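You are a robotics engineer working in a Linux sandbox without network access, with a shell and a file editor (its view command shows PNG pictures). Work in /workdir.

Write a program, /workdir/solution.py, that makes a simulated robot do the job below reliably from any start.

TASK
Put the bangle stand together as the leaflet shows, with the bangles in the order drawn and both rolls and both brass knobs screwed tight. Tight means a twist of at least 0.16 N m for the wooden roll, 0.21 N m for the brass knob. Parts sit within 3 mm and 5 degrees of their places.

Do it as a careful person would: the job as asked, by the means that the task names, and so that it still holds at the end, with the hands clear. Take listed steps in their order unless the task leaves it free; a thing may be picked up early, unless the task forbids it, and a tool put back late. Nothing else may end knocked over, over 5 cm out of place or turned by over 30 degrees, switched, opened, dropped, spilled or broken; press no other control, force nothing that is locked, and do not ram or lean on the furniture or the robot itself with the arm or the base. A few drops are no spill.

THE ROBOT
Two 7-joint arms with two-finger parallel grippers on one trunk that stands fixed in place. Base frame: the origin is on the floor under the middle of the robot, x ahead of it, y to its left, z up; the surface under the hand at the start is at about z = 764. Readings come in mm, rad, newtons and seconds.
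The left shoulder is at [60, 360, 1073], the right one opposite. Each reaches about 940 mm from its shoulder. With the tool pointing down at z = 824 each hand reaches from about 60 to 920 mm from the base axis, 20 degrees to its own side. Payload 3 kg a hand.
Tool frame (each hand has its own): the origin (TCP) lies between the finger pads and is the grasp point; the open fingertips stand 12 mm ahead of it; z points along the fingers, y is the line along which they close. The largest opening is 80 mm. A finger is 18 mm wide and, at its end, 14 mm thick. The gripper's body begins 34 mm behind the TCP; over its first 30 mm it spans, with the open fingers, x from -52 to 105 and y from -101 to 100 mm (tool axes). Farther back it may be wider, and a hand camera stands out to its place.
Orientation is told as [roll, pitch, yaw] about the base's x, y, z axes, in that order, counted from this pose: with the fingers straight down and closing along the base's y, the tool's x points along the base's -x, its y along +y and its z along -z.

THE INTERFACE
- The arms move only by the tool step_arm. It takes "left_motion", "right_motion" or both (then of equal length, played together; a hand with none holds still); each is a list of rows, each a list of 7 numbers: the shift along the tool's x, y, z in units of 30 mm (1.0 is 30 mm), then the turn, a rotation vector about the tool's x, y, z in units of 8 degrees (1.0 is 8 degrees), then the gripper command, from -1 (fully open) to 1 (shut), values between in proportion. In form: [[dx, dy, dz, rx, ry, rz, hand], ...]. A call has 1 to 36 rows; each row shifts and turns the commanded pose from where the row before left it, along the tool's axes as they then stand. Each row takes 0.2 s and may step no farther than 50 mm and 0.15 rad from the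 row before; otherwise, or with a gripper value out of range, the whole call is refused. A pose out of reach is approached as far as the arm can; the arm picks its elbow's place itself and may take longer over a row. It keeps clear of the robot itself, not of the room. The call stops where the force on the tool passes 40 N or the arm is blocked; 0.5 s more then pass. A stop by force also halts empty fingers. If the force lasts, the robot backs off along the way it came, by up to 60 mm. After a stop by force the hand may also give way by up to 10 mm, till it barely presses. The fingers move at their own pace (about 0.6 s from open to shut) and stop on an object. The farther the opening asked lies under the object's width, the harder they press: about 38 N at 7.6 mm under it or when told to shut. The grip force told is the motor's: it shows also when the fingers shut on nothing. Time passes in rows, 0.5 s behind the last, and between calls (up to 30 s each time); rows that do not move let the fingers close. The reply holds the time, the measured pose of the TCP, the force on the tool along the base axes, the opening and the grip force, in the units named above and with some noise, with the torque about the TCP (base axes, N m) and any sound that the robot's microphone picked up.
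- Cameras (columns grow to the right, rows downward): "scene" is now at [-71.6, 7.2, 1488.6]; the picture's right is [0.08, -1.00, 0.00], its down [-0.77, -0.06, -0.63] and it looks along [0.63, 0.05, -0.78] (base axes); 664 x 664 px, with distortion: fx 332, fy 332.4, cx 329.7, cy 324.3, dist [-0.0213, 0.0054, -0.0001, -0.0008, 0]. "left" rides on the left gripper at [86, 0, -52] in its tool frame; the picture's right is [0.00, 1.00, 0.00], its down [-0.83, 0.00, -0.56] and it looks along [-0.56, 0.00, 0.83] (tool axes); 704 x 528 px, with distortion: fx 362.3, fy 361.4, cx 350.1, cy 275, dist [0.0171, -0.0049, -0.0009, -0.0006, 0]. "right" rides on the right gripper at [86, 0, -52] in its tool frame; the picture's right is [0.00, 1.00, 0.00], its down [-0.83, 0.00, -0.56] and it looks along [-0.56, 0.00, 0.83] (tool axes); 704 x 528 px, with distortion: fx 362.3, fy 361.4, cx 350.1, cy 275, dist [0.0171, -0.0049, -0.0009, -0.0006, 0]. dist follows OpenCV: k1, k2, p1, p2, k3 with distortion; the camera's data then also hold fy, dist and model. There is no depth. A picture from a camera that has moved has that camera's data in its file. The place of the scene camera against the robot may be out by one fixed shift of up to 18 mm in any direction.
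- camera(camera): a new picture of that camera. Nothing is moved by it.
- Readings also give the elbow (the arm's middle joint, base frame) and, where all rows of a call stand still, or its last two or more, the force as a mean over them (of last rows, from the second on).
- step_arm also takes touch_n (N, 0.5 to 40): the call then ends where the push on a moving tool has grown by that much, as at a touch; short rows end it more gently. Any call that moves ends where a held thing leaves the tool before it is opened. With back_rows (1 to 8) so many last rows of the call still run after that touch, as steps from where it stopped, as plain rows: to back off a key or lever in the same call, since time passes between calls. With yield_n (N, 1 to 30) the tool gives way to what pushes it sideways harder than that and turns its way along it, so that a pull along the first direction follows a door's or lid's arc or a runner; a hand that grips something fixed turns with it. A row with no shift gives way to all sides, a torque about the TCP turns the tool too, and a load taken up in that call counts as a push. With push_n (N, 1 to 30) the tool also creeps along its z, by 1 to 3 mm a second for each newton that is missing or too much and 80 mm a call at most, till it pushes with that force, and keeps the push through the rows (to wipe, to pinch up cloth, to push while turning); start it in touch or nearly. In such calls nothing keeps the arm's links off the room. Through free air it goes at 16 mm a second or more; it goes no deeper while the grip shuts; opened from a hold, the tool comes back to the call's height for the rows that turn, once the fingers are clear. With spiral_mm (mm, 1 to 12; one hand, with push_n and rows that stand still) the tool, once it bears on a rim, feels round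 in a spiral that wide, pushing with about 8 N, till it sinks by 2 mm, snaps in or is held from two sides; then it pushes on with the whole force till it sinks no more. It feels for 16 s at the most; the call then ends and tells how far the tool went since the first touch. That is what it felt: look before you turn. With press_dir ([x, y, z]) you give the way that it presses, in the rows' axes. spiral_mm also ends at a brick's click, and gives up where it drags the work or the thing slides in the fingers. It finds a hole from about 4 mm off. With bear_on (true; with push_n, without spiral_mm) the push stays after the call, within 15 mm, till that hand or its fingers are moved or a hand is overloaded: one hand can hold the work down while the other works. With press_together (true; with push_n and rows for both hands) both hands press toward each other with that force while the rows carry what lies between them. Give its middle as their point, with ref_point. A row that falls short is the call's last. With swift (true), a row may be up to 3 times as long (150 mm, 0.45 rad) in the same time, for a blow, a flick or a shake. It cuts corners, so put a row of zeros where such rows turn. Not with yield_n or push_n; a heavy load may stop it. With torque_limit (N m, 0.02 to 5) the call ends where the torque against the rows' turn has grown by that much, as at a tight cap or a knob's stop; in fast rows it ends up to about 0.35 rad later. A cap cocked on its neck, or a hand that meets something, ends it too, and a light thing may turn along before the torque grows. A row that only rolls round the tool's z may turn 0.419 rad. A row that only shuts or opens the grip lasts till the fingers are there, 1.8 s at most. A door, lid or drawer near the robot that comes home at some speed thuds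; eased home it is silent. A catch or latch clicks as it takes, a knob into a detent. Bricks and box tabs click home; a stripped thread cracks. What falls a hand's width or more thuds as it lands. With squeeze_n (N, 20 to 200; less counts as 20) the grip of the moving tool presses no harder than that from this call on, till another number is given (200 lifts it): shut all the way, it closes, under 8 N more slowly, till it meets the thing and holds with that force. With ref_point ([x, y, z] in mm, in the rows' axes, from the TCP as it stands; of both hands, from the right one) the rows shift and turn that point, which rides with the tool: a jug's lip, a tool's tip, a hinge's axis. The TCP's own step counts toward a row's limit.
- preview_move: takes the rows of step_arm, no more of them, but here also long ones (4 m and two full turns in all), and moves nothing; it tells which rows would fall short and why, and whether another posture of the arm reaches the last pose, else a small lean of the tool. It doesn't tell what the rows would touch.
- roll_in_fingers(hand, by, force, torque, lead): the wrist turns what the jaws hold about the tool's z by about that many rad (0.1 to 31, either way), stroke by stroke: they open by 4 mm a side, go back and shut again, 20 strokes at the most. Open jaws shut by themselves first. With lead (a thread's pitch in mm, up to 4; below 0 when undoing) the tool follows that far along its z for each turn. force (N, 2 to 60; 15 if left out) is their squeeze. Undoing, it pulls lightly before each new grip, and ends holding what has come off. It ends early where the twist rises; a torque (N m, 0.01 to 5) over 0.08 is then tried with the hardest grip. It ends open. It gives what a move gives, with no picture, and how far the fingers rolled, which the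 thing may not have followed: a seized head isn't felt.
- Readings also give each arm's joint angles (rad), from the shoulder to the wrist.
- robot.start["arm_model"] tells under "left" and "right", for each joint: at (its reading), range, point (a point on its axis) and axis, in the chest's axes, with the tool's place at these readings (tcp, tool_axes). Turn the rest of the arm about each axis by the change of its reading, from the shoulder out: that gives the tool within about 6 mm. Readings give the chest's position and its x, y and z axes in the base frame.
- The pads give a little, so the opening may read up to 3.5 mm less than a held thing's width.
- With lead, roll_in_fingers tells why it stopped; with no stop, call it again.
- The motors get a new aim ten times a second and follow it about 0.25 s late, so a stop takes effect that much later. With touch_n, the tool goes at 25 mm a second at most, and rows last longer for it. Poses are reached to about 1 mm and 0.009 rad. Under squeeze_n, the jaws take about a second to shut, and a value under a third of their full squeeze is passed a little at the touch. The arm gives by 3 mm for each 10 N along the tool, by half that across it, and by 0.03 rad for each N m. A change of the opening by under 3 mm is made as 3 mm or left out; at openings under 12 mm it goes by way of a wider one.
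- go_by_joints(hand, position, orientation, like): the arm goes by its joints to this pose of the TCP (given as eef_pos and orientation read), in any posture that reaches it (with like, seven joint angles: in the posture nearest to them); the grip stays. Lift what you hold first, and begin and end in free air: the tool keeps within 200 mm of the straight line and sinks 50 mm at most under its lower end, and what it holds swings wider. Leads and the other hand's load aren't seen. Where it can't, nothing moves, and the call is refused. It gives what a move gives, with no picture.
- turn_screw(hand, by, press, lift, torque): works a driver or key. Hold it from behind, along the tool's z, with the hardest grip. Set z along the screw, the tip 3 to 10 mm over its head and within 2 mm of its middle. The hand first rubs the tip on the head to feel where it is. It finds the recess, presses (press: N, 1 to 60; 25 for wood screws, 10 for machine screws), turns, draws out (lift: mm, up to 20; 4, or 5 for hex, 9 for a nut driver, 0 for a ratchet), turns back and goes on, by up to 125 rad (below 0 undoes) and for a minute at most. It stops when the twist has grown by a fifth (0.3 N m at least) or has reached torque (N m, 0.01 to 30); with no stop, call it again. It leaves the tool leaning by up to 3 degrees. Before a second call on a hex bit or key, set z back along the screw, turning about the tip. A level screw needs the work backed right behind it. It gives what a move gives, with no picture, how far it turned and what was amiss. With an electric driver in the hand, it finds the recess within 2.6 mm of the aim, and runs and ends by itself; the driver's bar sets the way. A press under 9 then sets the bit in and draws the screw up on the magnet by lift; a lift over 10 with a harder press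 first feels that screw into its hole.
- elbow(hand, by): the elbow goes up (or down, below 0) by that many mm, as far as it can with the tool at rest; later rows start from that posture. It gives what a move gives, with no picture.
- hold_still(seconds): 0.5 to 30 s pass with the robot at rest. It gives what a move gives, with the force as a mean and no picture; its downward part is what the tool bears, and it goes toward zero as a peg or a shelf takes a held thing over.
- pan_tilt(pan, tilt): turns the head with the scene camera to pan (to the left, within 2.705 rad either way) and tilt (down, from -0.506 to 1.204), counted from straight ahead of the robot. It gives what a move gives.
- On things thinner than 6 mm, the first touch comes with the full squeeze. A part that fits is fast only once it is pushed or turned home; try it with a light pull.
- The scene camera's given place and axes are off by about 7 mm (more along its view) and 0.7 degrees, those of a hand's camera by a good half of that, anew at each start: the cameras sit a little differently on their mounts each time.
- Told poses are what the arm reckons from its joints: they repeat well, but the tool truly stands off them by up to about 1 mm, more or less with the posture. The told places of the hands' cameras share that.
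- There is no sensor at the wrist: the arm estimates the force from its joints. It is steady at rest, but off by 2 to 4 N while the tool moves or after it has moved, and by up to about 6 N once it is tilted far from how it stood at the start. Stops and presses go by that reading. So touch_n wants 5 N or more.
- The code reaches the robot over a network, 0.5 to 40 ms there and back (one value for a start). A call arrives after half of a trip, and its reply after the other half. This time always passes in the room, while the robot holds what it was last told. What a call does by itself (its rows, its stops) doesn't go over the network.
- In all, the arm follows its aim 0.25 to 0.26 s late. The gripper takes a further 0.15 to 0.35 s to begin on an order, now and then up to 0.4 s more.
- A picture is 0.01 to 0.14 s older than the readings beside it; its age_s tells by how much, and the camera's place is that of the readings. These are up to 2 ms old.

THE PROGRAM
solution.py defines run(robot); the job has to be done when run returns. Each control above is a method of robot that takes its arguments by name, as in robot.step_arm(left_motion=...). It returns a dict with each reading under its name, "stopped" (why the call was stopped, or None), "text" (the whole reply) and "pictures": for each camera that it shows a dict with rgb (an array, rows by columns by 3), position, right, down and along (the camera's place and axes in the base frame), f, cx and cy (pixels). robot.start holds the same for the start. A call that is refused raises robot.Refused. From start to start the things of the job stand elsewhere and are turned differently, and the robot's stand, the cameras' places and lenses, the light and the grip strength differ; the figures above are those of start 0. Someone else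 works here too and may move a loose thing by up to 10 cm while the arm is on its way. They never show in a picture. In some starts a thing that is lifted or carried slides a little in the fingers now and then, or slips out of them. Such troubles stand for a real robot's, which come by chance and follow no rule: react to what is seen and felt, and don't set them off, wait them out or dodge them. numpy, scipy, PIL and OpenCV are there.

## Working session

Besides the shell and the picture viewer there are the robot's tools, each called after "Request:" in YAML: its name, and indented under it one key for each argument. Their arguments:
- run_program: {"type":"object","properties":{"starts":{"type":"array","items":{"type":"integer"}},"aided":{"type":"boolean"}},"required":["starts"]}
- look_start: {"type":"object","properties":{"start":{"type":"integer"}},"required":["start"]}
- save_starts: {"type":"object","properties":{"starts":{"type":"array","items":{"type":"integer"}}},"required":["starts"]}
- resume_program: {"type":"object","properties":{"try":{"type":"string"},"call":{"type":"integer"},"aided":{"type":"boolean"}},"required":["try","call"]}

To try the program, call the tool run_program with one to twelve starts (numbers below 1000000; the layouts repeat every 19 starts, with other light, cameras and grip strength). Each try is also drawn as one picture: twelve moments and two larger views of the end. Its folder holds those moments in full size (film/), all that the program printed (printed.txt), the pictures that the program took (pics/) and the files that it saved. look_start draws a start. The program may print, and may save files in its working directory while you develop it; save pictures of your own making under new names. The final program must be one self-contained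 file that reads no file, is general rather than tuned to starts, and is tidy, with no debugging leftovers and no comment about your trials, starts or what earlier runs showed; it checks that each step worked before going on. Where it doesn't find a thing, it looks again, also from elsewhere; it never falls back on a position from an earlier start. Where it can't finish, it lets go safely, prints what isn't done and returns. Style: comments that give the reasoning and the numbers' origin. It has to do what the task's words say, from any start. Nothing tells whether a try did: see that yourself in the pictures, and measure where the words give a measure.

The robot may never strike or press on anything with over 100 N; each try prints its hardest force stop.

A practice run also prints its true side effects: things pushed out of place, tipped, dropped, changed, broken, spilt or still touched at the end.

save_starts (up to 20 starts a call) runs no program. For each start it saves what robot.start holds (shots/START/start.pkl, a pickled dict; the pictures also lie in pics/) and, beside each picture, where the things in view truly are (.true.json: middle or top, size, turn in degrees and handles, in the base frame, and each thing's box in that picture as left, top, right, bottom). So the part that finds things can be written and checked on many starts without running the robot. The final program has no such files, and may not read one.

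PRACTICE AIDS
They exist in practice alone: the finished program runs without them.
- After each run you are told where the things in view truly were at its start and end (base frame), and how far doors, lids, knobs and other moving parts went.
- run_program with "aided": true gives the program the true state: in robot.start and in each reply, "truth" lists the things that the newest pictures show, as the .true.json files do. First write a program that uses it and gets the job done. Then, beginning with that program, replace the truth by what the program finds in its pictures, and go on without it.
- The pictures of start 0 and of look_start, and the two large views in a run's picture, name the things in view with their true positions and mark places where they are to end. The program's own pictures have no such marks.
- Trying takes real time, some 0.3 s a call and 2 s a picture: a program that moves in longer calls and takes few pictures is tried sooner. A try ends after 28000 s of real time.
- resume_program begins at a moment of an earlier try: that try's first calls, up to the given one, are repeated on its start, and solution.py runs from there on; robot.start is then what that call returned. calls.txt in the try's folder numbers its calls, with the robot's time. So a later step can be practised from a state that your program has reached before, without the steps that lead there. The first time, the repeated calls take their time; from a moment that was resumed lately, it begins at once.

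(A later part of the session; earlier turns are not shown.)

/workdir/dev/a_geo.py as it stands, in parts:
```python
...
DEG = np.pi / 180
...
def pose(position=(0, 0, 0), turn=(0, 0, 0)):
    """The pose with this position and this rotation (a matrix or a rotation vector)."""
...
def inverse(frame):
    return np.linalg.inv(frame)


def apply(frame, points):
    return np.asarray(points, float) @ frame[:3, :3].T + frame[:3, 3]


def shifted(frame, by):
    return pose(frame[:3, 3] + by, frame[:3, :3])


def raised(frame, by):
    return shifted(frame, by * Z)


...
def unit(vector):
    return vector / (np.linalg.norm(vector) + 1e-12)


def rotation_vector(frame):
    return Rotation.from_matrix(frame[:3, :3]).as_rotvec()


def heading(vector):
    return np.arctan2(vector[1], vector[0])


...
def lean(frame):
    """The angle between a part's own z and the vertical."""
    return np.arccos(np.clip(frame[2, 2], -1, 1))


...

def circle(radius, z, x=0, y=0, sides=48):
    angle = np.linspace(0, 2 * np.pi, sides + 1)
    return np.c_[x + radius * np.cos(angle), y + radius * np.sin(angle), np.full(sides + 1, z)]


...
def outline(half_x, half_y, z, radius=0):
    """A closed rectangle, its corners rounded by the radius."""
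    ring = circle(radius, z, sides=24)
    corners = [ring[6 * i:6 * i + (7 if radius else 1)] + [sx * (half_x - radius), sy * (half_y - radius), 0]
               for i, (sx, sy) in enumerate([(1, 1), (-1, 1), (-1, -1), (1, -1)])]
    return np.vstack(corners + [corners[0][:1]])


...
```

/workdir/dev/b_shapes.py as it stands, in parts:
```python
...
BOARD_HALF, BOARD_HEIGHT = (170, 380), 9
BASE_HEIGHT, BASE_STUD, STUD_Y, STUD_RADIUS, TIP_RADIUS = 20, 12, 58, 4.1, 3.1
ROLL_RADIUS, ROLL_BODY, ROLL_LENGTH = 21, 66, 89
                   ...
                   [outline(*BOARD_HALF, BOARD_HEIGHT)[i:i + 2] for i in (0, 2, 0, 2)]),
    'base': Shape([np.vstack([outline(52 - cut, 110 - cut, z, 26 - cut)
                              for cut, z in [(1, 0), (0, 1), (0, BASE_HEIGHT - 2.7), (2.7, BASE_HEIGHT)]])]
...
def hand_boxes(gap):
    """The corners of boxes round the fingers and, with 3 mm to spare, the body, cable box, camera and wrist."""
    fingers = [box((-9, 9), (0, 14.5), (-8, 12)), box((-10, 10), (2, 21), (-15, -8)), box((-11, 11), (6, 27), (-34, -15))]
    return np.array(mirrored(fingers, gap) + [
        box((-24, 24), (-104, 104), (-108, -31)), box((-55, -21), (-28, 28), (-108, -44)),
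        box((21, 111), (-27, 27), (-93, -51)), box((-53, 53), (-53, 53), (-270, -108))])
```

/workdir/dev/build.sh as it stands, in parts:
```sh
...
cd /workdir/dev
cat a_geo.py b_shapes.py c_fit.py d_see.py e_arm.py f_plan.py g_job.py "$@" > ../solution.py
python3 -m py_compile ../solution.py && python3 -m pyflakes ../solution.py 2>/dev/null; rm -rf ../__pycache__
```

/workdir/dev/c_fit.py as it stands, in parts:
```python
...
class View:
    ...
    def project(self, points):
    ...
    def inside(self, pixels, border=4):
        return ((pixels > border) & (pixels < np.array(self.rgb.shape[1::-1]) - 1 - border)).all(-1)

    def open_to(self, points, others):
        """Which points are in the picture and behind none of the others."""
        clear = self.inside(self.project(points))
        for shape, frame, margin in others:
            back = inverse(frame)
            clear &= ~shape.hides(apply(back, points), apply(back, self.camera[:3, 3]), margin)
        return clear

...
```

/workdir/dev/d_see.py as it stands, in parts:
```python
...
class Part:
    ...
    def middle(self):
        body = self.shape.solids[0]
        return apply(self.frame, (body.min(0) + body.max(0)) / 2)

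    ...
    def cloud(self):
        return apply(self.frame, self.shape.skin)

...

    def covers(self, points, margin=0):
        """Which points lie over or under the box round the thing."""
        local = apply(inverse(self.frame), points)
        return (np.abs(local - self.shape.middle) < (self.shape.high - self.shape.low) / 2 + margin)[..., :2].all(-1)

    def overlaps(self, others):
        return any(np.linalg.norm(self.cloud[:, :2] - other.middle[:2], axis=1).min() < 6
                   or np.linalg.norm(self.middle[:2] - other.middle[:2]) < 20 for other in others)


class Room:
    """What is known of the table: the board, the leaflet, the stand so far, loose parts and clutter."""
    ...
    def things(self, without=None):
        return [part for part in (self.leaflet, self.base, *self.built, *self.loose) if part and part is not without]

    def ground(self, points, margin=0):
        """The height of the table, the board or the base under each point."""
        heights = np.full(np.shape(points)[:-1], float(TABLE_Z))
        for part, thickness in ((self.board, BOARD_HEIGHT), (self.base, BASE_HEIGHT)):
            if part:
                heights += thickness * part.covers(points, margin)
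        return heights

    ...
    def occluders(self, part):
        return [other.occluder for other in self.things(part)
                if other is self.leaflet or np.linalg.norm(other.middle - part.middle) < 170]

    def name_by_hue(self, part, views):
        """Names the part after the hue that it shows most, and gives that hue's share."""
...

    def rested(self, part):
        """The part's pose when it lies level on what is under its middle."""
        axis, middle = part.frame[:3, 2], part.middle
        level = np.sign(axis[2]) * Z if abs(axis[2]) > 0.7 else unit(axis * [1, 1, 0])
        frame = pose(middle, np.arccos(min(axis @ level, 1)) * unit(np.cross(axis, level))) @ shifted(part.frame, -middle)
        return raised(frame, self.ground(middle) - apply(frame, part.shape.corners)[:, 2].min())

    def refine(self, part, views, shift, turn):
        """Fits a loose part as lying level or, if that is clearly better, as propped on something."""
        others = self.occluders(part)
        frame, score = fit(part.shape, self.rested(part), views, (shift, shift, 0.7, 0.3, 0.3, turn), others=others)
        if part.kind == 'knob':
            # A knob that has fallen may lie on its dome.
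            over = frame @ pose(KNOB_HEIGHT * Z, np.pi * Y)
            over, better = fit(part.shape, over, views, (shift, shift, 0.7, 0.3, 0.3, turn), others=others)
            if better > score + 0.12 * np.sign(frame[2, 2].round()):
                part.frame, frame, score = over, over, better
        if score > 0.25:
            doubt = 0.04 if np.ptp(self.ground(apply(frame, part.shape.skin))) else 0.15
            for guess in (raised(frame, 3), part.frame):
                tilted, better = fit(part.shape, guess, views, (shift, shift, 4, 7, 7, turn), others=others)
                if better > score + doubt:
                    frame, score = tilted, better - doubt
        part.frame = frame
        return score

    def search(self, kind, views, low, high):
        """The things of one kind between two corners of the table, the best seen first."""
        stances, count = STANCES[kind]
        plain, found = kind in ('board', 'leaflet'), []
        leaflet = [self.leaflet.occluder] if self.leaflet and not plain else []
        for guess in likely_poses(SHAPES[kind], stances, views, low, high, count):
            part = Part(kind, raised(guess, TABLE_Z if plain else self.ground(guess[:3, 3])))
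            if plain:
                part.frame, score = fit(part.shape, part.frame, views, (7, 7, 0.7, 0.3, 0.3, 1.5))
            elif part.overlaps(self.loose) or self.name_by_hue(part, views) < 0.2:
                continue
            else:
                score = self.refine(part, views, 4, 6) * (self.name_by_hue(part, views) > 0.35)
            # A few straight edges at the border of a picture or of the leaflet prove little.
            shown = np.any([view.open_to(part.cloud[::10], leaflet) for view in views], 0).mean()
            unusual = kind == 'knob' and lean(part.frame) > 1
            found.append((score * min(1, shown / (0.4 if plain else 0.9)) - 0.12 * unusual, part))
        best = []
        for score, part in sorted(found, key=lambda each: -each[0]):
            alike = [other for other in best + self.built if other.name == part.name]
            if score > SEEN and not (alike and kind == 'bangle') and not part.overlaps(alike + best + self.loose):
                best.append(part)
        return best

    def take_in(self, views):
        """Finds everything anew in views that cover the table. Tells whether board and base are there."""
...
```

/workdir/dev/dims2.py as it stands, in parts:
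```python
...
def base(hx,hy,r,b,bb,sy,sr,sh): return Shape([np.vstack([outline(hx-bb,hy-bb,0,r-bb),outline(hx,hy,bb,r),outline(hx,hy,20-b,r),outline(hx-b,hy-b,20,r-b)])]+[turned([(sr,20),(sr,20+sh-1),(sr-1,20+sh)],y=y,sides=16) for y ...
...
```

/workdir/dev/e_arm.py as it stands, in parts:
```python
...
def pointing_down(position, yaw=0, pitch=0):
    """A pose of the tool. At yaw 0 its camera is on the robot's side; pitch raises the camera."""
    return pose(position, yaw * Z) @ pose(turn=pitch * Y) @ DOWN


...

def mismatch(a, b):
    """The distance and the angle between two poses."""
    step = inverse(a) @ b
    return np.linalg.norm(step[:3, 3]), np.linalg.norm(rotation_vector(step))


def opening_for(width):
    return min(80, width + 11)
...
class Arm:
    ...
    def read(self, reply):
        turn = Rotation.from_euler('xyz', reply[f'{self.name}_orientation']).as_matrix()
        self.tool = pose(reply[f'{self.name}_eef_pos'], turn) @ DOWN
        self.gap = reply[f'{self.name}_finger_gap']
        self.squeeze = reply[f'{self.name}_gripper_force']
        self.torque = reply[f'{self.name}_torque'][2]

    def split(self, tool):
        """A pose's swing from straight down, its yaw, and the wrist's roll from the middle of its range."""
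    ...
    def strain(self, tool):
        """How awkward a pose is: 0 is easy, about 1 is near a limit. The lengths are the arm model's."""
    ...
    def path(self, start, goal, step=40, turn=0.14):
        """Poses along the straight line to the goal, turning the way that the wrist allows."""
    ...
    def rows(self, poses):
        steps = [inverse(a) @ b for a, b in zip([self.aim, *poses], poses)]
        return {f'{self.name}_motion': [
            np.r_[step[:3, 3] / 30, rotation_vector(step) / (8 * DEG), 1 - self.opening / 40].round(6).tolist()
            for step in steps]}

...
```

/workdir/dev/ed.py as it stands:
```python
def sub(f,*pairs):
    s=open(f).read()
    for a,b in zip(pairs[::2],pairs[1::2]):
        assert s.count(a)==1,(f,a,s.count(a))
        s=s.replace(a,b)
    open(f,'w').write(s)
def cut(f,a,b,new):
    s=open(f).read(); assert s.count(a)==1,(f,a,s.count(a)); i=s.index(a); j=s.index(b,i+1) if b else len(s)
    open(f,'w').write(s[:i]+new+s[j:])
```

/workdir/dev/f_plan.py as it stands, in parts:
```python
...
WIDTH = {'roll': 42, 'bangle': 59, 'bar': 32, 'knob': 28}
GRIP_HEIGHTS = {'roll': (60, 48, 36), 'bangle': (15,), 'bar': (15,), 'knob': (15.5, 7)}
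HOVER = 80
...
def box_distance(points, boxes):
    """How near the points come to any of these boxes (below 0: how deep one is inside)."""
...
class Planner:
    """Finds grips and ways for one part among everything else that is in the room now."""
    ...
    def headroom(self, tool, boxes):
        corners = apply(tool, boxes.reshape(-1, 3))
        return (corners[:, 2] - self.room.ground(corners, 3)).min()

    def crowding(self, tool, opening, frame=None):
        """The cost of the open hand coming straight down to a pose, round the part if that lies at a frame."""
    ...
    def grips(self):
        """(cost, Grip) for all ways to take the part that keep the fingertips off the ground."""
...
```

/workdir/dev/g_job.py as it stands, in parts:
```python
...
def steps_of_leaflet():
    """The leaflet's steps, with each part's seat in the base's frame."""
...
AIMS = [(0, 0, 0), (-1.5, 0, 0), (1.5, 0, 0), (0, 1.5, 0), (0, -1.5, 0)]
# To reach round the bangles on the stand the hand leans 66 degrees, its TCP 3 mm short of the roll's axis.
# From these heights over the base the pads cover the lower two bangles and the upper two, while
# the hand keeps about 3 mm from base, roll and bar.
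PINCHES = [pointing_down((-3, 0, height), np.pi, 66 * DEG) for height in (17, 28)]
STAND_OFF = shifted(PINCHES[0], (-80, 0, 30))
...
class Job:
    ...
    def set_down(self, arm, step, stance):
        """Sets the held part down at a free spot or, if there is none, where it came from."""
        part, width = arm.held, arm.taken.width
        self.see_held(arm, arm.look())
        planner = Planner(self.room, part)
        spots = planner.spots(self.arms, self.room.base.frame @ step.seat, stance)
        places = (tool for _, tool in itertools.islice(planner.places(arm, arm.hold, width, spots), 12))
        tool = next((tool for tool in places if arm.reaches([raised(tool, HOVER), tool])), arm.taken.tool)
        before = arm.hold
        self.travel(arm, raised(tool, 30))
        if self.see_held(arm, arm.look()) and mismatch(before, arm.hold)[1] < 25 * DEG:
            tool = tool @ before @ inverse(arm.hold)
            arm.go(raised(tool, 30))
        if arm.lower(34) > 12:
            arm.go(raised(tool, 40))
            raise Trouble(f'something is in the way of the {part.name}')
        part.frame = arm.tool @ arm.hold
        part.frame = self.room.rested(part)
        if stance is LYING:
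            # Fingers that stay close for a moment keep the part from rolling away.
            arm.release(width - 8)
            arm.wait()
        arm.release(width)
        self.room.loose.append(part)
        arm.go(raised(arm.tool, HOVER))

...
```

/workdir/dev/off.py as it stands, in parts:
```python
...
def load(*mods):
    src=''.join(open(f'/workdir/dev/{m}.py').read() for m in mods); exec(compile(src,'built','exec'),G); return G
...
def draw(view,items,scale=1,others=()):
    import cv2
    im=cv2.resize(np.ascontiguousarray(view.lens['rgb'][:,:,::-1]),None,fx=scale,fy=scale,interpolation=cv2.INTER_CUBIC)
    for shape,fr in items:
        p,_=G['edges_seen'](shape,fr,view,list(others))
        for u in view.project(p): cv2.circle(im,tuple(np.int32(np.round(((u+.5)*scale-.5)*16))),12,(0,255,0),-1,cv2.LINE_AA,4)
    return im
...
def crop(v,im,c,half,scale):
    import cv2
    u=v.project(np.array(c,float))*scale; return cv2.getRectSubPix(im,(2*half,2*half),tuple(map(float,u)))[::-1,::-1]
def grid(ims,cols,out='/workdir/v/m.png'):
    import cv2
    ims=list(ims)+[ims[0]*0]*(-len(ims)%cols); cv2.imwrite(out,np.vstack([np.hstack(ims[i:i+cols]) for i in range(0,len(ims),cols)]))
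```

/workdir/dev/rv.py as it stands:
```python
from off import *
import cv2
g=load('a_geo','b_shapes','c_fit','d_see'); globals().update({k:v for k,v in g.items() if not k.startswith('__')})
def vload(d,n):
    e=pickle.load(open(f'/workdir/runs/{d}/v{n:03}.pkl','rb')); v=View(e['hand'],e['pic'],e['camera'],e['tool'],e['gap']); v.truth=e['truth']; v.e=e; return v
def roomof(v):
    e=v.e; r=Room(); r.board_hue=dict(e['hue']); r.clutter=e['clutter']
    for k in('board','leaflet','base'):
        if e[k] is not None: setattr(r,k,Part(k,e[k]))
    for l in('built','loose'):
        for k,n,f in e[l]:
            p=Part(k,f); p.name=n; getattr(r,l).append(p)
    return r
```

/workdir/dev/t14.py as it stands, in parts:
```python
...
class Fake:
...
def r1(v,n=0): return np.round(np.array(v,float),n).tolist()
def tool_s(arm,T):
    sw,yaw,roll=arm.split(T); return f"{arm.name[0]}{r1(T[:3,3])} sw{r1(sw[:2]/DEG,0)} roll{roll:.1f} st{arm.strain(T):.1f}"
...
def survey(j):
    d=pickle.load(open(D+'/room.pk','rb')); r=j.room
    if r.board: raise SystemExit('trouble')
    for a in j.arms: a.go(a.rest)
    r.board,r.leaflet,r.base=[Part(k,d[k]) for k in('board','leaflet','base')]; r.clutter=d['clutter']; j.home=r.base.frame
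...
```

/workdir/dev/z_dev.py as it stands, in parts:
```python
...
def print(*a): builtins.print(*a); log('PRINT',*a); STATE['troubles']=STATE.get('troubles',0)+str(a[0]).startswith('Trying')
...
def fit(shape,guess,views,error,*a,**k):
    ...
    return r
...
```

```bash
cd /workdir/dev; export OMP_NUM_THREADS=1 OPENBLAS_NUM_THREADS=1; cat > /tmp/why.py <<'E'
import sys; sys.path.insert(0,'/workdir/dev')
src=open('/workdir/dev/t14.py').read().split('for D in sorted')[0]; exec(src)
def room(s,nbuilt):
    global D
    D=glob.glob(f'/workdir/runs/01[56]_start{s}')[0]; j=Job(Fake()); j.survey(); r=j.room
    for st in steps_of_leaflet()[:nbuilt]:
        p=min([p for p in r.loose if p.name==st.name],key=lambda p:p.middle[0]); r.loose.remove(p); p.frame=r.base.frame@st.seat; r.built.append(p)
    return j
def why(j,p):
    pl=Planner(j.room,p); rows=[]
    groups={q.name+str(i):q.cloud for i,q in enumerate(j.room.things(p))}; groups['clutter']=j.room.clutter
    for c,g in pl.grips():
        for a in j.arms:
            st=max(a.strain(g.tool),a.strain(raised(g.tool,HOVER))); st0=a.strain(g.tool)
            if st0==np.inf: continue
            B=hand_boxes(g.opening); d={k:box_distance(apply(inverse(g.tool),v),B) for k,v in groups.items()}; k=min(d,key=d.get)
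            rows.append((-d[k],k,f"c{c:.1f} st{st:.1f}/{st0:.1f} head{pl.headroom(g.tool,B):.0f} cr{pl.crowding(g.tool,g.opening,p.frame):.1f}",tool_s(a,g.tool),g[2:4]))
    print(p.name,r1(p.middle),len(rows))
    for r in sorted(rows,key=lambda r:r[0])[:12]: print(f'   {-r[0]:.0f}',*r[1:])
if __name__=='__main__':
  for s,n,k in[(200,8,'bar'),(201,1,'roll'),(201,8,'bar'),(203,8,'bar')]:
    j=room(s,n); print(s); why(j,[p for p in j.room.loose if p.kind==k][0])
E
python3 /tmp/why.py
```

```text
200
bar [814.0, -24.0, 779.0] 37
   -5 base1 c2.7 st0.8/0.8 head-18 crinf r[795.0, 5.0, 790.0] sw[30.0, 1.0] roll0.9 st0.8 (80, 32)
   -5 base1 c2.7 st1.3/1.3 head-18 crinf r[795.0, 5.0, 790.0] sw[30.0, 1.0] roll-2.2 st1.3 (80, 32)
   -7 purple bangle9 c2.0 st0.8/0.8 head-18 crinf r[795.0, -25.0, 789.0] sw[15.0, 0.0] roll0.7 st0.8 (80, 32)
   -7 purple bangle9 c2.0 st1.6/1.6 head-18 crinf r[795.0, -25.0, 789.0] sw[15.0, 0.0] roll-2.5 st1.6 (80, 32)
   -8 purple bangle9 c0.9 st1.0/1.0 head2 crinf r[814.0, -24.0, 790.0] sw[30.0, 1.0] roll1.0 st1.0 (43, 32)
   -8 purple bangle9 c0.9 st1.5/1.5 head2 crinf r[814.0, -24.0, 790.0] sw[30.0, 1.0] roll-2.2 st1.5 (43, 32)
   -10 green bangle8 c1.5 st0.8/0.8 head2 crinf l[812.0, 36.0, 790.0] sw[-30.0, -1.0] roll-0.9 st0.8 (43, 32)
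   -10 green bangle8 c1.5 st1.3/1.3 head2 crinf l[812.0, 36.0, 790.0] sw[-30.0, -1.0] roll2.2 st1.3 (43, 32)
   -10 purple bangle9 c1.5 st0.6/0.6 head2 crinf r[815.0, -84.0, 790.0] sw[30.0, 1.0] roll1.1 st0.6 (43, 32)
   -10 purple bangle9 c1.5 st1.0/1.0 head2 crinf r[815.0, -84.0, 790.0] sw[30.0, 1.0] roll-2.1 st1.0 (43, 32)
   -13 purple bangle9 c1.1 st0.8/0.8 head2 crinf r[815.0, -84.0, 789.0] sw[15.0, 0.0] roll0.8 st0.8 (43, 32)
   -13 purple bangle9 c1.1 st1.5/1.5 head2 crinf r[815.0, -84.0, 789.0] sw[15.0, 0.0] roll-2.4 st1.5 (43, 32)
201
roll [869.0, 113.0, 794.0] 82
   25 leaflet0 c1.4 st1.9/1.9 head5 crinf l[894.0, 104.0, 794.0] sw[-23.0, -24.0] roll-2.7 st1.9 (53, 42)
   25 leaflet0 c2.9 st1.8/1.8 head5 crinf l[890.0, 91.0, 798.0] sw[-23.0, -24.0] roll-2.6 st1.8 (80, 42)
   25 leaflet0 c1.5 st1.5/1.5 head-1 crinf l[894.0, 104.0, 794.0] sw[-27.0, -38.0] roll-2.6 st1.5 (53, 42)
   25 leaflet0 c3.0 st1.5/1.5 head2 crinf l[890.0, 91.0, 798.0] sw[-27.0, -38.0] roll-2.6 st1.5 (80, 42)
   25 leaflet0 c2.0 st1.4/1.4 head2 crinf l[883.0, 108.0, 797.0] sw[-27.0, -38.0] roll-2.6 st1.4 (53, 42)
   25 leaflet0 c3.5 st1.3/1.3 head3 crinf l[879.0, 96.0, 800.0] sw[-27.0, -38.0] roll-2.6 st1.3 (80, 42)
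   25 leaflet0 c1.4 st1.0/1.0 head3 crinf l[894.0, 104.0, 794.0] sw[-23.0, -24.0] roll0.5 st1.0 (53, 42)
   25 leaflet0 c2.9 st0.9/0.9 head5 crinf l[890.0, 91.0, 798.0] sw[-23.0, -24.0] roll0.5 st0.9 (80, 42)
   25 knob11 c3.0 st1.6/1.6 head-2 crinf l[899.0, 116.0, 791.0] sw[-27.0, -38.0] roll-2.6 st1.6 (80, 42)
   24 bar3 c2.1 st1.7/1.7 head6 crinf l[899.0, 116.0, 794.0] sw[-11.0, -28.0] roll-2.5 st1.7 (80, 42)
   24 bar3 c2.1 st0.9/0.9 head6 crinf l[899.0, 116.0, 794.0] sw[-11.0, -28.0] roll0.7 st0.9 (80, 42)
   24 bar3 c1.9 st1.4/1.4 head6 crinf l[888.0, 120.0, 794.0] sw[-11.0, -28.0] roll-2.5 st1.4 (80, 42)
201
bar [813.0, -26.0, 779.0] 37
   -5 base1 c2.7 st0.7/0.7 head-18 crinf r[794.0, 4.0, 790.0] sw[30.0, 1.0] roll0.9 st0.7 (80, 32)
   -5 base1 c2.7 st1.3/1.3 head-18 crinf r[794.0, 4.0, 790.0] sw[30.0, 1.0] roll-2.2 st1.3 (80, 32)
   -7 purple bangle9 c2.1 st0.8/0.8 head-18 crinf r[794.0, -26.0, 789.0] sw[15.0, 0.0] roll0.7 st0.8 (80, 32)
   -7 purple bangle9 c2.1 st1.5/1.5 head-18 crinf r[794.0, -26.0, 789.0] sw[15.0, 0.0] roll-2.5 st1.5 (80, 32)
   -8 purple bangle9 c0.9 st1.4/1.4 head2 crinf r[813.0, -26.0, 790.0] sw[30.0, 1.0] roll-2.2 st1.4 (43, 32)
   -8 purple bangle9 c0.9 st1.0/1.0 head2 crinf r[813.0, -26.0, 790.0] sw[30.0, 1.0] roll1.0 st1.0 (43, 32)
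   -10 purple bangle9 c1.5 st0.6/0.6 head2 crinf r[814.0, -86.0, 790.0] sw[30.0, 1.0] roll1.1 st0.6 (43, 32)
   -10 purple bangle9 c1.5 st1.0/1.0 head2 crinf r[814.0, -86.0, 790.0] sw[30.0, 1.0] roll-2.1 st1.0 (43, 32)
   -10 green bangle8 c1.5 st1.3/1.3 head2 crinf l[811.0, 34.0, 790.0] sw[-30.0, -1.0] roll2.2 st1.3 (43, 32)
   -10 green bangle8 c1.5 st0.8/0.8 head2 crinf l[811.0, 34.0, 790.0] sw[-30.0, -1.0] roll-0.9 st0.8 (43, 32)
   -13 purple bangle9 c1.1 st0.8/0.8 head2 crinf r[814.0, -86.0, 789.0] sw[15.0, 0.0] roll0.8 st0.8 (43, 32)
   -13 purple bangle9 c1.1 st1.5/1.5 head2 crinf r[814.0, -86.0, 789.0] sw[15.0, 0.0] roll-2.4 st1.5 (43, 32)
203
bar [713.0, -101.0, 778.0] 164
   -3 leaflet0 c2.1 st0.0/0.0 head2 crinf r[688.0, -158.0, 788.0] sw[0.0, -0.0] roll0.4 st0.0 (80, 32)
   -4 leaflet0 c2.7 st0.0/0.0 head2 crinf r[688.0, -158.0, 789.0] sw[15.0, -2.0] roll0.7 st0.0 (80, 32)
   -4 leaflet0 c2.7 st0.8/0.8 head2 crinf r[688.0, -158.0, 789.0] sw[15.0, -2.0] roll-2.5 st0.8 (80, 32)
   -4 leaflet0 c1.8 st0.0/0.0 head2 crinf r[692.0, -128.0, 788.0] sw[0.0, -0.0] roll0.3 st0.0 (80, 32)
   -4 leaflet0 c2.4 st0.0/0.0 head2 crinf r[692.0, -128.0, 789.0] sw[15.0, -2.0] roll0.6 st0.0 (80, 32)
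   -4 leaflet0 c2.4 st0.8/0.8 head2 crinf r[692.0, -128.0, 789.0] sw[15.0, -2.0] roll-2.5 st0.8 (80, 32)
   -4 leaflet0 c2.7 st1.8/1.8 head2 crinf l[688.0, -158.0, 789.0] sw[-15.0, 2.0] roll2.7 st1.8 (80, 32)
   -4 leaflet0 c2.7 st0.0/0.0 head2 crinf r[688.0, -158.0, 789.0] sw[-15.0, 2.0] roll0.1 st0.0 (80, 32)
   -4 leaflet0 c2.7 st0.8/0.8 head2 crinf l[688.0, -158.0, 789.0] sw[-15.0, 2.0] roll-0.5 st0.8 (80, 32)
   -4 leaflet0 c1.5 st0.0/0.0 head2 crinf r[695.0, -99.0, 788.0] sw[0.0, -0.0] roll0.3 st0.0 (80, 32)
   -4 leaflet0 c1.5 st0.7/0.7 head2 crinf l[695.0, -99.0, 788.0] sw[0.0, -0.0] roll-0.3 st0.7 (80, 32)
   -5 leaflet0 c2.1 st0.0/0.0 head2 crinf r[695.0, -99.0, 789.0] sw[15.0, -2.0] roll0.6 st0.0 (80, 32)
```

```bash
cd /workdir/dev; export OMP_NUM_THREADS=1 OPENBLAS_NUM_THREADS=1; mkdir -p bak17; cp [a-g]_*.py z_dev.py bak17/; cat ed.py; python3 - <<'E'
from ed import *
cut('d_see.py','    def rested(self, part):','    def search(self, kind','''    def rested(self, part):
        """The part's pose when it has settled on the ground: level, or tipped over an edge so that its middle is lowest."""
        axis, middle = part.frame[:3, 2], part.middle
        level = np.sign(axis[2]) * Z if abs(axis[2]) > 0.7 else unit(axis * [1, 1, 0])
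        frame = pose(turn=np.arccos(min(axis @ level, 1)) * unit(np.cross(axis, level))) @ shifted(part.frame, -middle)
        spokes, tips = apply(frame, part.shape.skin), np.zeros((1, 3))
        if np.ptp(self.ground(middle + spokes)):
            # The edges of board and base run along the board's axes.
            tips = np.array([angle * DEG * edge for angle in range(-40, 41) for edge in self.board.frame.T[:2, :3]])
        points = middle + spokes @ Rotation.from_rotvec(tips).as_matrix().transpose(0, 2, 1)
        lifts = (self.ground(points) - points[..., 2]).max(1)
        best = np.argmin(lifts + np.linalg.norm(tips, axis=1))
        return pose(middle + lifts[best] * Z, tips[best]) @ frame

    def refine(self, part, views, shift, turn):
        """Fits a loose part as resting on the ground or, if that is clearly better, as propped on something."""
        others = self.occluders(part)

        def fit_at_rest(guess):
            for _ in range(2):
                rest = self.rested(Part(part.kind, guess))
                guess, share = fit(part.shape, rest, views, (shift, shift, 0.7, 0.5, 0.5, turn), others=others)
                if mismatch(guess, self.rested(Part(part.kind, guess)))[1] < 2 * DEG:
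                    break
            return guess, share

        frame, score = fit_at_rest(part.frame)
        if part.kind == 'knob' or part.kind == 'roll' and lean(frame) > 1:
            # A knob may lie on its dome, and from afar a roll looks much the same from either end.
            over, better = fit_at_rest(frame @ pose(part.shape.solids[0][:, 2].max() * Z, np.pi * Y))
            if better > score + 0.12 * frame[2, 2].round():
                part.frame, frame, score = over, over, better
        if score > 0.25:
            for guess in (raised(frame, 3), part.frame):
                tilted, better = fit(part.shape, guess, views, (shift, shift, 4, 7, 7, turn), others=others)
                if better > score + 0.15:
                    frame, score = tilted, better - 0.15
        part.frame = frame
        return score

''')
sub('f_plan.py',"'roll': (60, 48, 36)","'roll': (60, 48, 36, 24, 12)")
sub('g_job.py',"pointing_down((-3, 0, height)","pointing_down((-6, 0, height)","its TCP 3 mm short","its TCP 6 mm short")
# mismatch belongs with the geometry
sub('e_arm.py','''def mismatch(a, b):
    """The distance and the angle between two poses."""
    step = inverse(a) @ b
    return np.linalg.norm(step[:3, 3]), np.linalg.norm(rotation_vector(step))


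''','')
sub('a_geo.py','def circle(radius','''def mismatch(a, b):
    """The distance and the angle between two poses."""
    step = inverse(a) @ b
    return np.linalg.norm(step[:3, 3]), np.linalg.norm(rotation_vector(step))


def circle(radius''')
E
cat > t16.py <<'E'
# offline: redo the first survey of survey-only runs; print errors, save room.pk
from rv import *
for D in sorted(glob.glob('/workdir/runs/01[56]_*'))[int(sys.argv[1]):int(sys.argv[2])]:
    d=os.path.basename(D); V=[vload(d,n) for n in range(1,5)]; room=Room(); t0=time.time(); ok=room.take_in(V); TT=[t for v in V for t in v.truth or []]; o=[]
    for p in room.things():
        c=apply(p.frame,[96.5,0,0] if p.kind=='leaflet' else p.shape.middle); t=min([t for t in TT if t['name'].endswith(p.name)],key=lambda t:np.linalg.norm(c[:2]-t['centre'][:2]))
        e=np.linalg.norm(c[:2]-t['centre'][:2]); dz=c[2]-t['centre'][2]
        if p.kind!='leaflet' and (e>2.5 or abs(dz)>2.5 or abs(lean(p.frame)/DEG-t['tilt'])>2.5 or t['tilt']%90): o.append(f"{p.name[:4]} e{e:.0f} dz{dz:.0f} L{lean(p.frame)/DEG:.0f}/{t['tilt']}")
    print(d[-3:],ok,len(room.loose),f'{time.time()-t0:.0f}s',' | '.join(o),flush=True)
    pickle.dump(dict(board=room.board.frame,leaflet=room.leaflet.frame,base=room.base.frame,loose=[(p.kind,p.name,p.frame) for p in room.loose],clutter=room.clutter,hue=room.board_hue),open(f'{D}/room.pk','wb'))
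E
python3 t16.py 0 10 > /tmp/a.txt 2>&1 & python3 t16.py 10 19 > /tmp/b.txt 2>&1; wait; cat /tmp/a.txt /tmp/b.txt
```

```text
def sub(f,*pairs):
    s=open(f).read()
    for a,b in zip(pairs[::2],pairs[1::2]):
        assert s.count(a)==1,(f,a,s.count(a))
        s=s.replace(a,b)
    open(f,'w').write(s)
def cut(f,a,b,new):
    s=open(f).read(); assert s.count(a)==1,(f,a,s.count(a)); i=s.index(a); j=s.index(b,i+1) if b else len(s)
    open(f,'w').write(s[:i]+new+s[j:])
190 True 11 35s whit e2 dz-0 L11/12
191 True 11 36s base e3 dz0 L0/0 | yell e3 dz0 L0/0
192 True 11 35s whit e1 dz0 L12/12
193 True 11 31s 
194 True 11 32s 
195 True 11 33s base e3 dz-1 L0/0 | knob e3 dz1 L0/0 | roll e3 dz-0 L90/90 | roll e24 dz-1 L90/90
196 True 11 35s 
197 True 11 30s knob e3 dz1 L0/0
198 True 11 26s gree e2 dz-0 L11/11
199 True 11 29s bar e4 dz-1 L1/0 | whit e4 dz-1 L15/16 | knob e3 dz0 L0/0
200 True 11 30s 
201 True 11 30s whit e1 dz-1 L11/11 | gree e0 dz-0 L10/10
202 True 11 37s red  e3 dz0 L0/0 | gree e3 dz0 L10/10
203 True 11 26s whit e3 dz-0 L0/0 | red  e3 dz0 L0/0 | gree e3 dz0 L0/0
204 True 11 35s whit e0 dz-0 L9/9
205 True 10 34s bar e3 dz-1 L0/0 | knob e3 dz1 L0/0 | roll e4 dz-0 L90/90
206 True 11 33s 
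207 True 11 32s 
208 True 11 29s whit e2 dz-0 L16/15 | yell e3 dz-0 L0/0 | knob e3 dz1 L0/0 | roll e3 dz1 L0/0
```

```bash
cd /workdir/dev; export OMP_NUM_THREADS=1 OPENBLAS_NUM_THREADS=1; cat > /tmp/fr.py <<'E'
import sys; sys.path.insert(0,'/workdir/dev')
from rv import *
ims=[]
for d,c,yaw in(('016_start205',(852,-216,785),-172),('015_start195',(921,-121,785),-131)):
    V=[vload(d,n) for n in range(1,5)]; room=Room(); _r=Room.refine
    def rf(s,p,*a):
        m=p.middle; r=_r(s,p,*a)
        if p.kind=='roll' and np.linalg.norm(p.middle-c)<40: print(d,m.round(),'->',apply(p.frame,p.shape.middle).round(),round(heading(p.frame[:3,2])/DEG),round(lean(p.frame)/DEG),round(r,2),'hue',round(s.name_by_hue(p,a[0]),2),'shown',np.any([v.open_to(p.cloud[::10],[s.leaflet.occluder]) for v in a[0]],0).mean().round(2))
        return r
    Room.refine=rf; room.take_in(V); Room.refine=_r
    for v in V:
        if v.inside(v.project(np.array(c,float))): ims.append(crop(v,draw(v,[],5),c,190,5))
grid(ims,4)
E
python3 /tmp/fr.py
```

```text
016_start205 [ 850. -207.  785.] -> [ 855. -219.  785.] -82 90 0.55 hue 1.0 shown 1.0
016_start205 [ 850. -203.  785.] -> [ 855. -219.  785.] -82 90 0.56 hue 1.0 shown 1.0
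016_start205 [ 878. -235.  785.] -> [ 887. -235.  785.] -20 90 0.2 hue 0.5 shown 1.0
016_start205 [ 874. -243.  785.] -> [ 884. -254.  785.] -42 90 0.15 hue 0.39 shown 1.0
015_start195 [ 923. -126.  785.] -> [ 920. -118.  784.] 140 90 0.42 hue 1.0 shown 1.0
015_start195 [ 927. -130.  785.] -> [ 940. -135.  784.] -41 90 0.43 hue 1.0 shown 1.0
015_start195 [ 943. -122.  785.] -> [ 944. -134.  785.] -126 90 0.18 hue 0.83 shown 1.0
015_start195 [ 943. -142.  797.] -> [ 947. -141.  809.] 20 0 0.15 hue 0.68 shown 1.0
015_start195 [ 939. -122.  785.] -> [ 938. -111.  785.] 114 90 0.19 hue 0.82 shown 1.0
015_start195 [ 923. -142.  785.] -> [ 935. -142.  785.] 12 90 0.14 hue 0.72 shown 1.0
015_start195 [ 911. -114.  797.] -> [ 916. -115.  808.] 159 0 0.14 hue 0.88 shown 1.0
```

View /workdir/v/m.png

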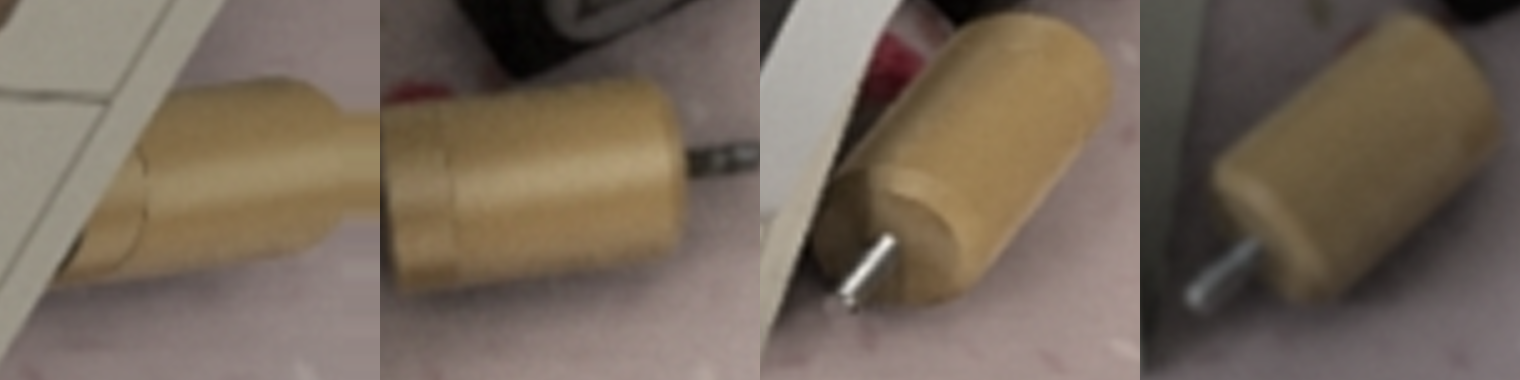

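```bash
cd /workdir/dev; export OMP_NUM_THREADS=1 OPENBLAS_NUM_THREADS=1; cat > /tmp/fr.py <<'E'
import sys; sys.path.insert(0,'/workdir/dev')
from rv import *
ims=[]
d='016_start205'; print([n for k,n,f in pickle.load(open(f'/workdir/runs/{d}/room.pk','rb'))['loose']])
for c in[(329,-191,771)]:
    V=[vload(d,n) for n in range(1,5)]; room=Room(); _r=Room.refine
    def rf(s,p,*a):
        m=p.middle; r=_r(s,p,*a)
        if p.kind=='bangle': print(d,p.name,m.round(),'->',apply(p.frame,p.shape.middle).round(),round(lean(p.frame)/DEG),round(r,2),'hue',round(s.name_by_hue(p,a[0]),2),'shown',np.any([v.open_to(p.cloud[::10],[s.leaflet.occluder]) for v in a[0]],0).mean().round(2))
        return r
    Room.refine=rf; room.take_in(V); Room.refine=_r
    for v in V:
        print(v.project(np.array(c,float)))
        if v.inside(v.project(np.array(c,float))): ims.append(crop(v,draw(v,[],4),c,250,4))
grid(ims,3)
E
python3 /tmp/fr.py
```

```text
['bar', 'purple bangle', 'blue bangle', 'red bangle', 'yellow bangle', 'green bangle', 'white bangle', 'knob', 'knob', 'roll']
016_start205 blue bangle [562. 149. 780.] -> [562. 150. 780.] 0 0.68 hue 1.95 shown 1.0
016_start205 purple bangle [566. 245. 780.] -> [567. 245. 780.] 0 0.69 hue 2.0 shown 1.0
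016_start205 red bangle [ 562. -211.  780.] -> [ 562. -212.  780.] 0 0.68 hue 1.94 shown 1.0
016_start205 yellow bangle [470. 245. 780.] -> [471. 245. 780.] 0 0.66 hue 2.0 shown 1.0
016_start205 green bangle [ 426. -195.  780.] -> [ 425. -195.  780.] 0 0.66 hue 2.0 shown 1.0
016_start205 white bangle [ 334. -195.  771.] -> [ 331. -192.  771.] 0 0.62 hue 2.0 shown 1.0
016_start205 white bangle [ 722. -135.  780.] -> [ 726. -131.  780.] 0 0.14 hue 0.48 shown 1.0
016_start205 blue bangle [882. 465. 771.] -> [884. 466. 771.] 0 0.17 hue 1.15 shown 1.0
016_start205 white bangle [ 794. -459.  771.] -> [ 797. -462.  771.] 0 0.21 hue 2.0 shown 1.0
016_start205 white bangle [ 830. -119.  771.] -> [ 830. -119.  771.] 0 0 hue 2.0 shown 0.07
016_start205 green bangle [914. 341. 771.] -> [915. 342. 771.] 0 0.17 hue 1.2 shown 1.0
[-4.16568429 79.5730813 ]
[-183.29480861 -375.43483837]
[390.50161019  79.31857141]
[ 347.67859715 -384.60197464]
```

View /workdir/v/m.png

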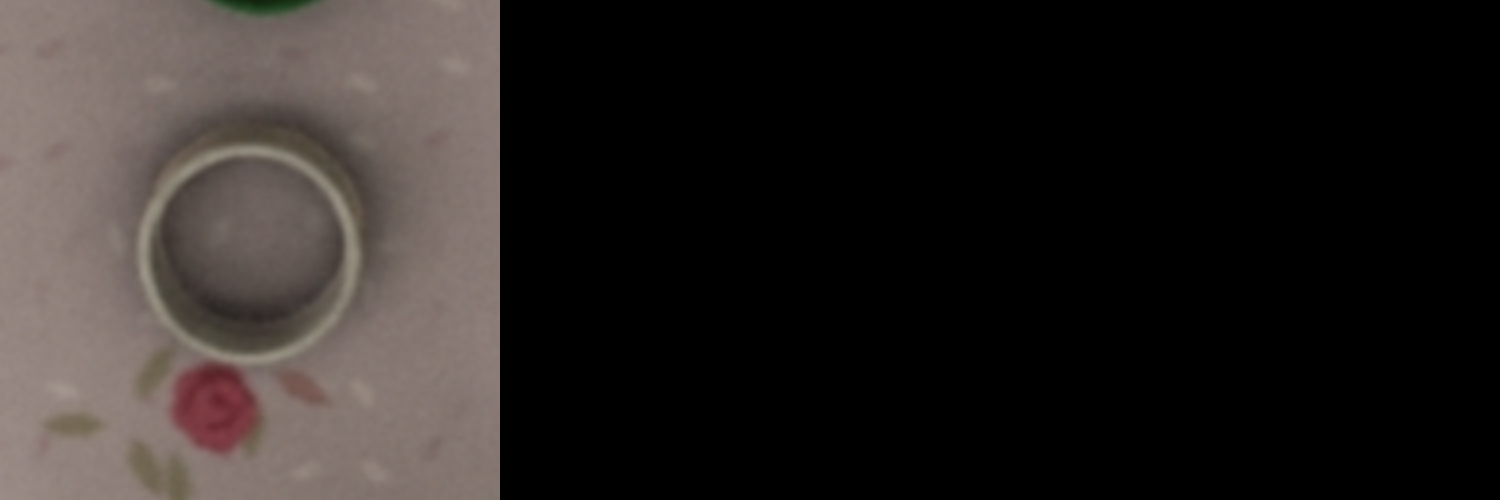

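```bash
cd /workdir/dev; export OMP_NUM_THREADS=1 OPENBLAS_NUM_THREADS=1; cat > /tmp/fr.py <<'E'
import sys; sys.path.insert(0,'/workdir/dev')
from rv import *
ims=[]
d='016_start205'
for c in[(637,99,794)]:
    V=[vload(d,n) for n in range(1,5)]; room=Room(); _r=Room.refine
    def rf(s,p,*a):
        m=p.middle; r=_r(s,p,*a)
        if p.kind=='roll' and (r>.25 or np.linalg.norm(m-c)<40): print(d,p.name,m.round(),'->',apply(p.frame,p.shape.middle).round(),round(heading(p.frame[:3,2])/DEG),round(lean(p.frame)/DEG),round(r,2),'hue',round(s.name_by_hue(p,a[0]),2),'shown',np.any([v.open_to(p.cloud[::10],[s.leaflet.occluder]) for v in a[0]],0).mean().round(2))
        return r
    Room.refine=rf; room.take_in(V); Room.refine=_r
    for v in V:
        if v.inside(v.project(np.array(c,float))): ims.append(crop(v,draw(v,[],3),c,190,3))
grid(ims,4)
E
python3 /tmp/fr.py
```

```text
016_start205 roll [626. 101. 794.] -> [616.  97. 796.] -175 90 0.33 hue 1.0 shown 1.0
016_start205 roll [626.  97. 794.] -> [637.  99. 796.] 3 99 0.34 hue 1.0 shown 1.0
016_start205 roll [ 850. -207.  785.] -> [ 855. -219.  785.] -82 90 0.55 hue 1.0 shown 1.0
016_start205 roll [ 850. -203.  785.] -> [ 855. -219.  785.] -82 90 0.56 hue 1.0 shown 1.0
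016_start205 roll [458. -19. 794.] -> [447. -21. 806.] -180 73 0.26 hue 1.0 shown 1.0
016_start205 roll [630. 101. 794.] -> [615.  97. 796.] -176 88 0.33 hue 1.0 shown 1.0
```

View /workdir/v/m.png

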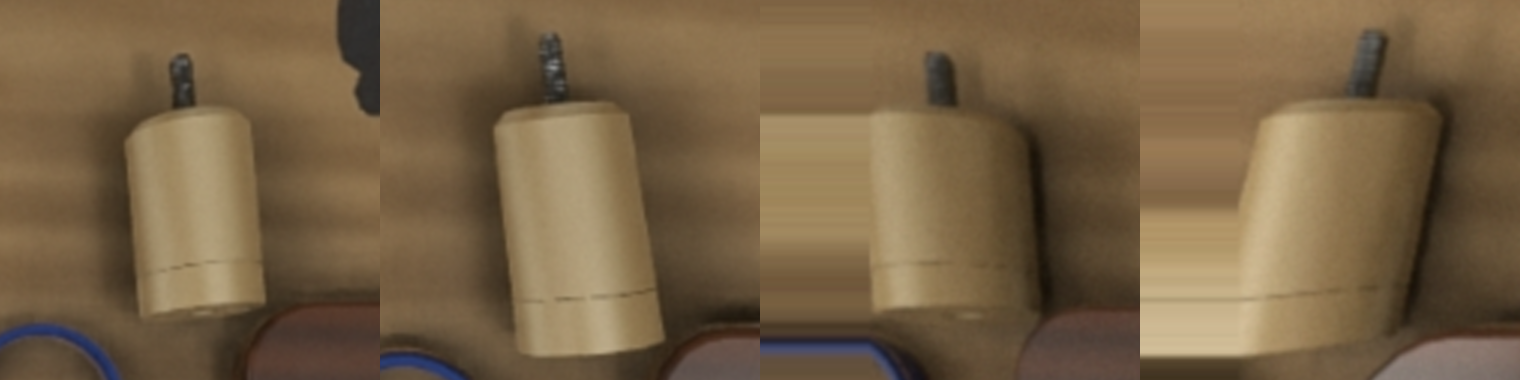

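```bash
cd /workdir/dev; export OMP_NUM_THREADS=1 OPENBLAS_NUM_THREADS=1; grep -n "covers\|rested" [a-g]_*.py; python3 - <<'E'
from ed import *
cut('d_see.py','    def covers(self, points','    def overlaps','''    def covers(self, points, margin=0):
        """Which points lie over or under the board or the base."""
        corner = BASE_CORNER if self.kind == 'base' else 0
        beyond = np.abs(apply(inverse(self.frame), points) - self.shape.middle) - (self.shape.high - self.shape.low) / 2
        return np.linalg.norm((beyond - margin + corner)[..., :2].clip(0), axis=-1) <= corner

''')
sub('b_shapes.py',"outline(52 - cut, 110 - cut, z, 26 - cut)","outline(BASE_HALF[0] - cut, BASE_HALF[1] - cut, z, BASE_CORNER - cut)",
"BASE_HEIGHT, BASE_STUD, STUD_Y, STUD_RADIUS, TIP_RADIUS = 20, 12, 58, 4.1, 3.1","BASE_HALF, BASE_CORNER, BASE_HEIGHT = (52, 110), 26, 20\nBASE_STUD, STUD_Y, STUD_RADIUS, TIP_RADIUS = 12, 58, 4.1, 3.1")
cut('d_see.py','    def rested(self, part):',"        if part.kind == 'knob' or",'''    def rests(self, part):
        """The part's pose when it lies level on what is under its middle and, at an edge, when it has tipped over that."""
        axis, middle = part.frame[:3, 2], part.middle
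        level = np.sign(axis[2]) * Z if abs(axis[2]) > 0.7 else unit(axis * [1, 1, 0])
        frame = pose(turn=np.arccos(min(axis @ level, 1)) * unit(np.cross(axis, level))) @ shifted(part.frame, -middle)
        spokes = apply(frame, part.shape.skin)
        poses = [shifted(frame, [*middle[:2], self.ground(middle) - spokes[:, 2].min()])]
        if self.ground(middle + spokes).max() > self.ground(middle):
            # The edges of board and base run along the board's axes. The part tips until its middle is lowest.
            tips = np.array([angle * DEG * edge for angle in range(-40, 41) for edge in self.board.frame.T[:2, :3]])
            points = middle + spokes @ Rotation.from_rotvec(tips).as_matrix().transpose(0, 2, 1)
            lifts = (self.ground(points) - points[..., 2]).max(1)
            best = np.argmin(lifts + np.linalg.norm(tips, axis=1))
            poses.append(pose(middle + lifts[best] * Z, tips[best]) @ frame)
        return poses

    def refine(self, part, views, shift, turn):
        """Fits a loose part as resting on the ground or, if that is clearly better, as propped on something."""
        others = self.occluders(part)

        def fit_at_rest(guess):
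            fits = []
            for way, rest in enumerate(self.rests(Part(part.kind, guess))):
                fits.append(fit(part.shape, rest, views, (shift, shift, 0.7, 0.3, 0.3, turn), others=others))
                if way:
                    # How far a part tips depends on where it lies.
                    rest = self.rests(Part(part.kind, fits[-1][0]))[-1]
                    fits.append(fit(part.shape, rest, views, (2, 2, 0.7, 1, 1, turn), others=others))
            return max(fits, key=lambda result: result[1])

        frame, score = fit_at_rest(part.frame)
''')
sub('g_job.py',"self.room.rested(part)","self.room.rests(part)[0]")
E
python3 t16.py 0 10 > /tmp/a.txt 2>&1 & python3 t16.py 10 19 > /tmp/b.txt 2>&1; wait; cat /tmp/a.txt /tmp/b.txt
```

```text
c_fit.py:57:        # Blur first, as a cell of the map covers several pixels of a close picture.
d_see.py:54:    def covers(self, points, margin=0):
d_see.py:82:                heights += thickness * part.covers(points, margin)
d_see.py:128:    def rested(self, part):
d_see.py:148:                rest = self.rested(Part(part.kind, guess))
d_see.py:150:                if mismatch(guess, self.rested(Part(part.kind, guess)))[1] < 2 * DEG:
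d_see.py:233:        on_board = self.board.covers(cells, 15)
d_see.py:234:        rim = self.board.covers(cells, 90) & ~on_board
d_see.py:253:        far = ~self.board.covers(cells, np.array([320, 170, 0]))
f_plan.py:127:        costs = (np.exp(-(free - 45) / 15) + 0.3 * ~board.covers(places)
g_job.py:259:        part.frame = self.room.rested(part)
190 True 11 31s whit e2 dz-0 L12/12
191 True 11 31s base e3 dz0 L0/0 | yell e3 dz0 L0/0
192 True 11 30s whit e1 dz-0 L12/12
193 True 11 32s 
194 True 11 31s 
195 True 11 32s base e3 dz-1 L0/0 | knob e3 dz1 L0/0 | roll e3 dz-0 L90/90 | roll e24 dz-1 L90/90
196 True 11 32s 
197 True 11 30s knob e3 dz1 L0/0
198 True 11 26s gree e2 dz-0 L11/11
199 True 11 29s bar e4 dz-1 L0/0 | whit e4 dz-1 L15/16 | knob e3 dz0 L0/0
200 True 11 28s 
201 True 11 27s whit e1 dz-1 L11/11 | gree e0 dz-0 L10/10
202 True 11 31s red  e3 dz0 L0/0 | gree e3 dz-0 L10/10
203 True 11 26s whit e3 dz-0 L0/0 | red  e3 dz0 L0/0 | gree e3 dz0 L0/0
204 True 11 35s whit e0 dz-0 L10/9
205 True 11 33s bar e3 dz-1 L0/0 | knob e3 dz1 L0/0 | roll e4 dz-0 L90/90
206 True 11 30s whit e3 dz0 L0/0
207 True 11 32s 
208 True 11 28s whit e2 dz-0 L16/15 | yell e3 dz-0 L0/0 | knob e3 dz1 L0/0 | roll e3 dz1 L0/0
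```

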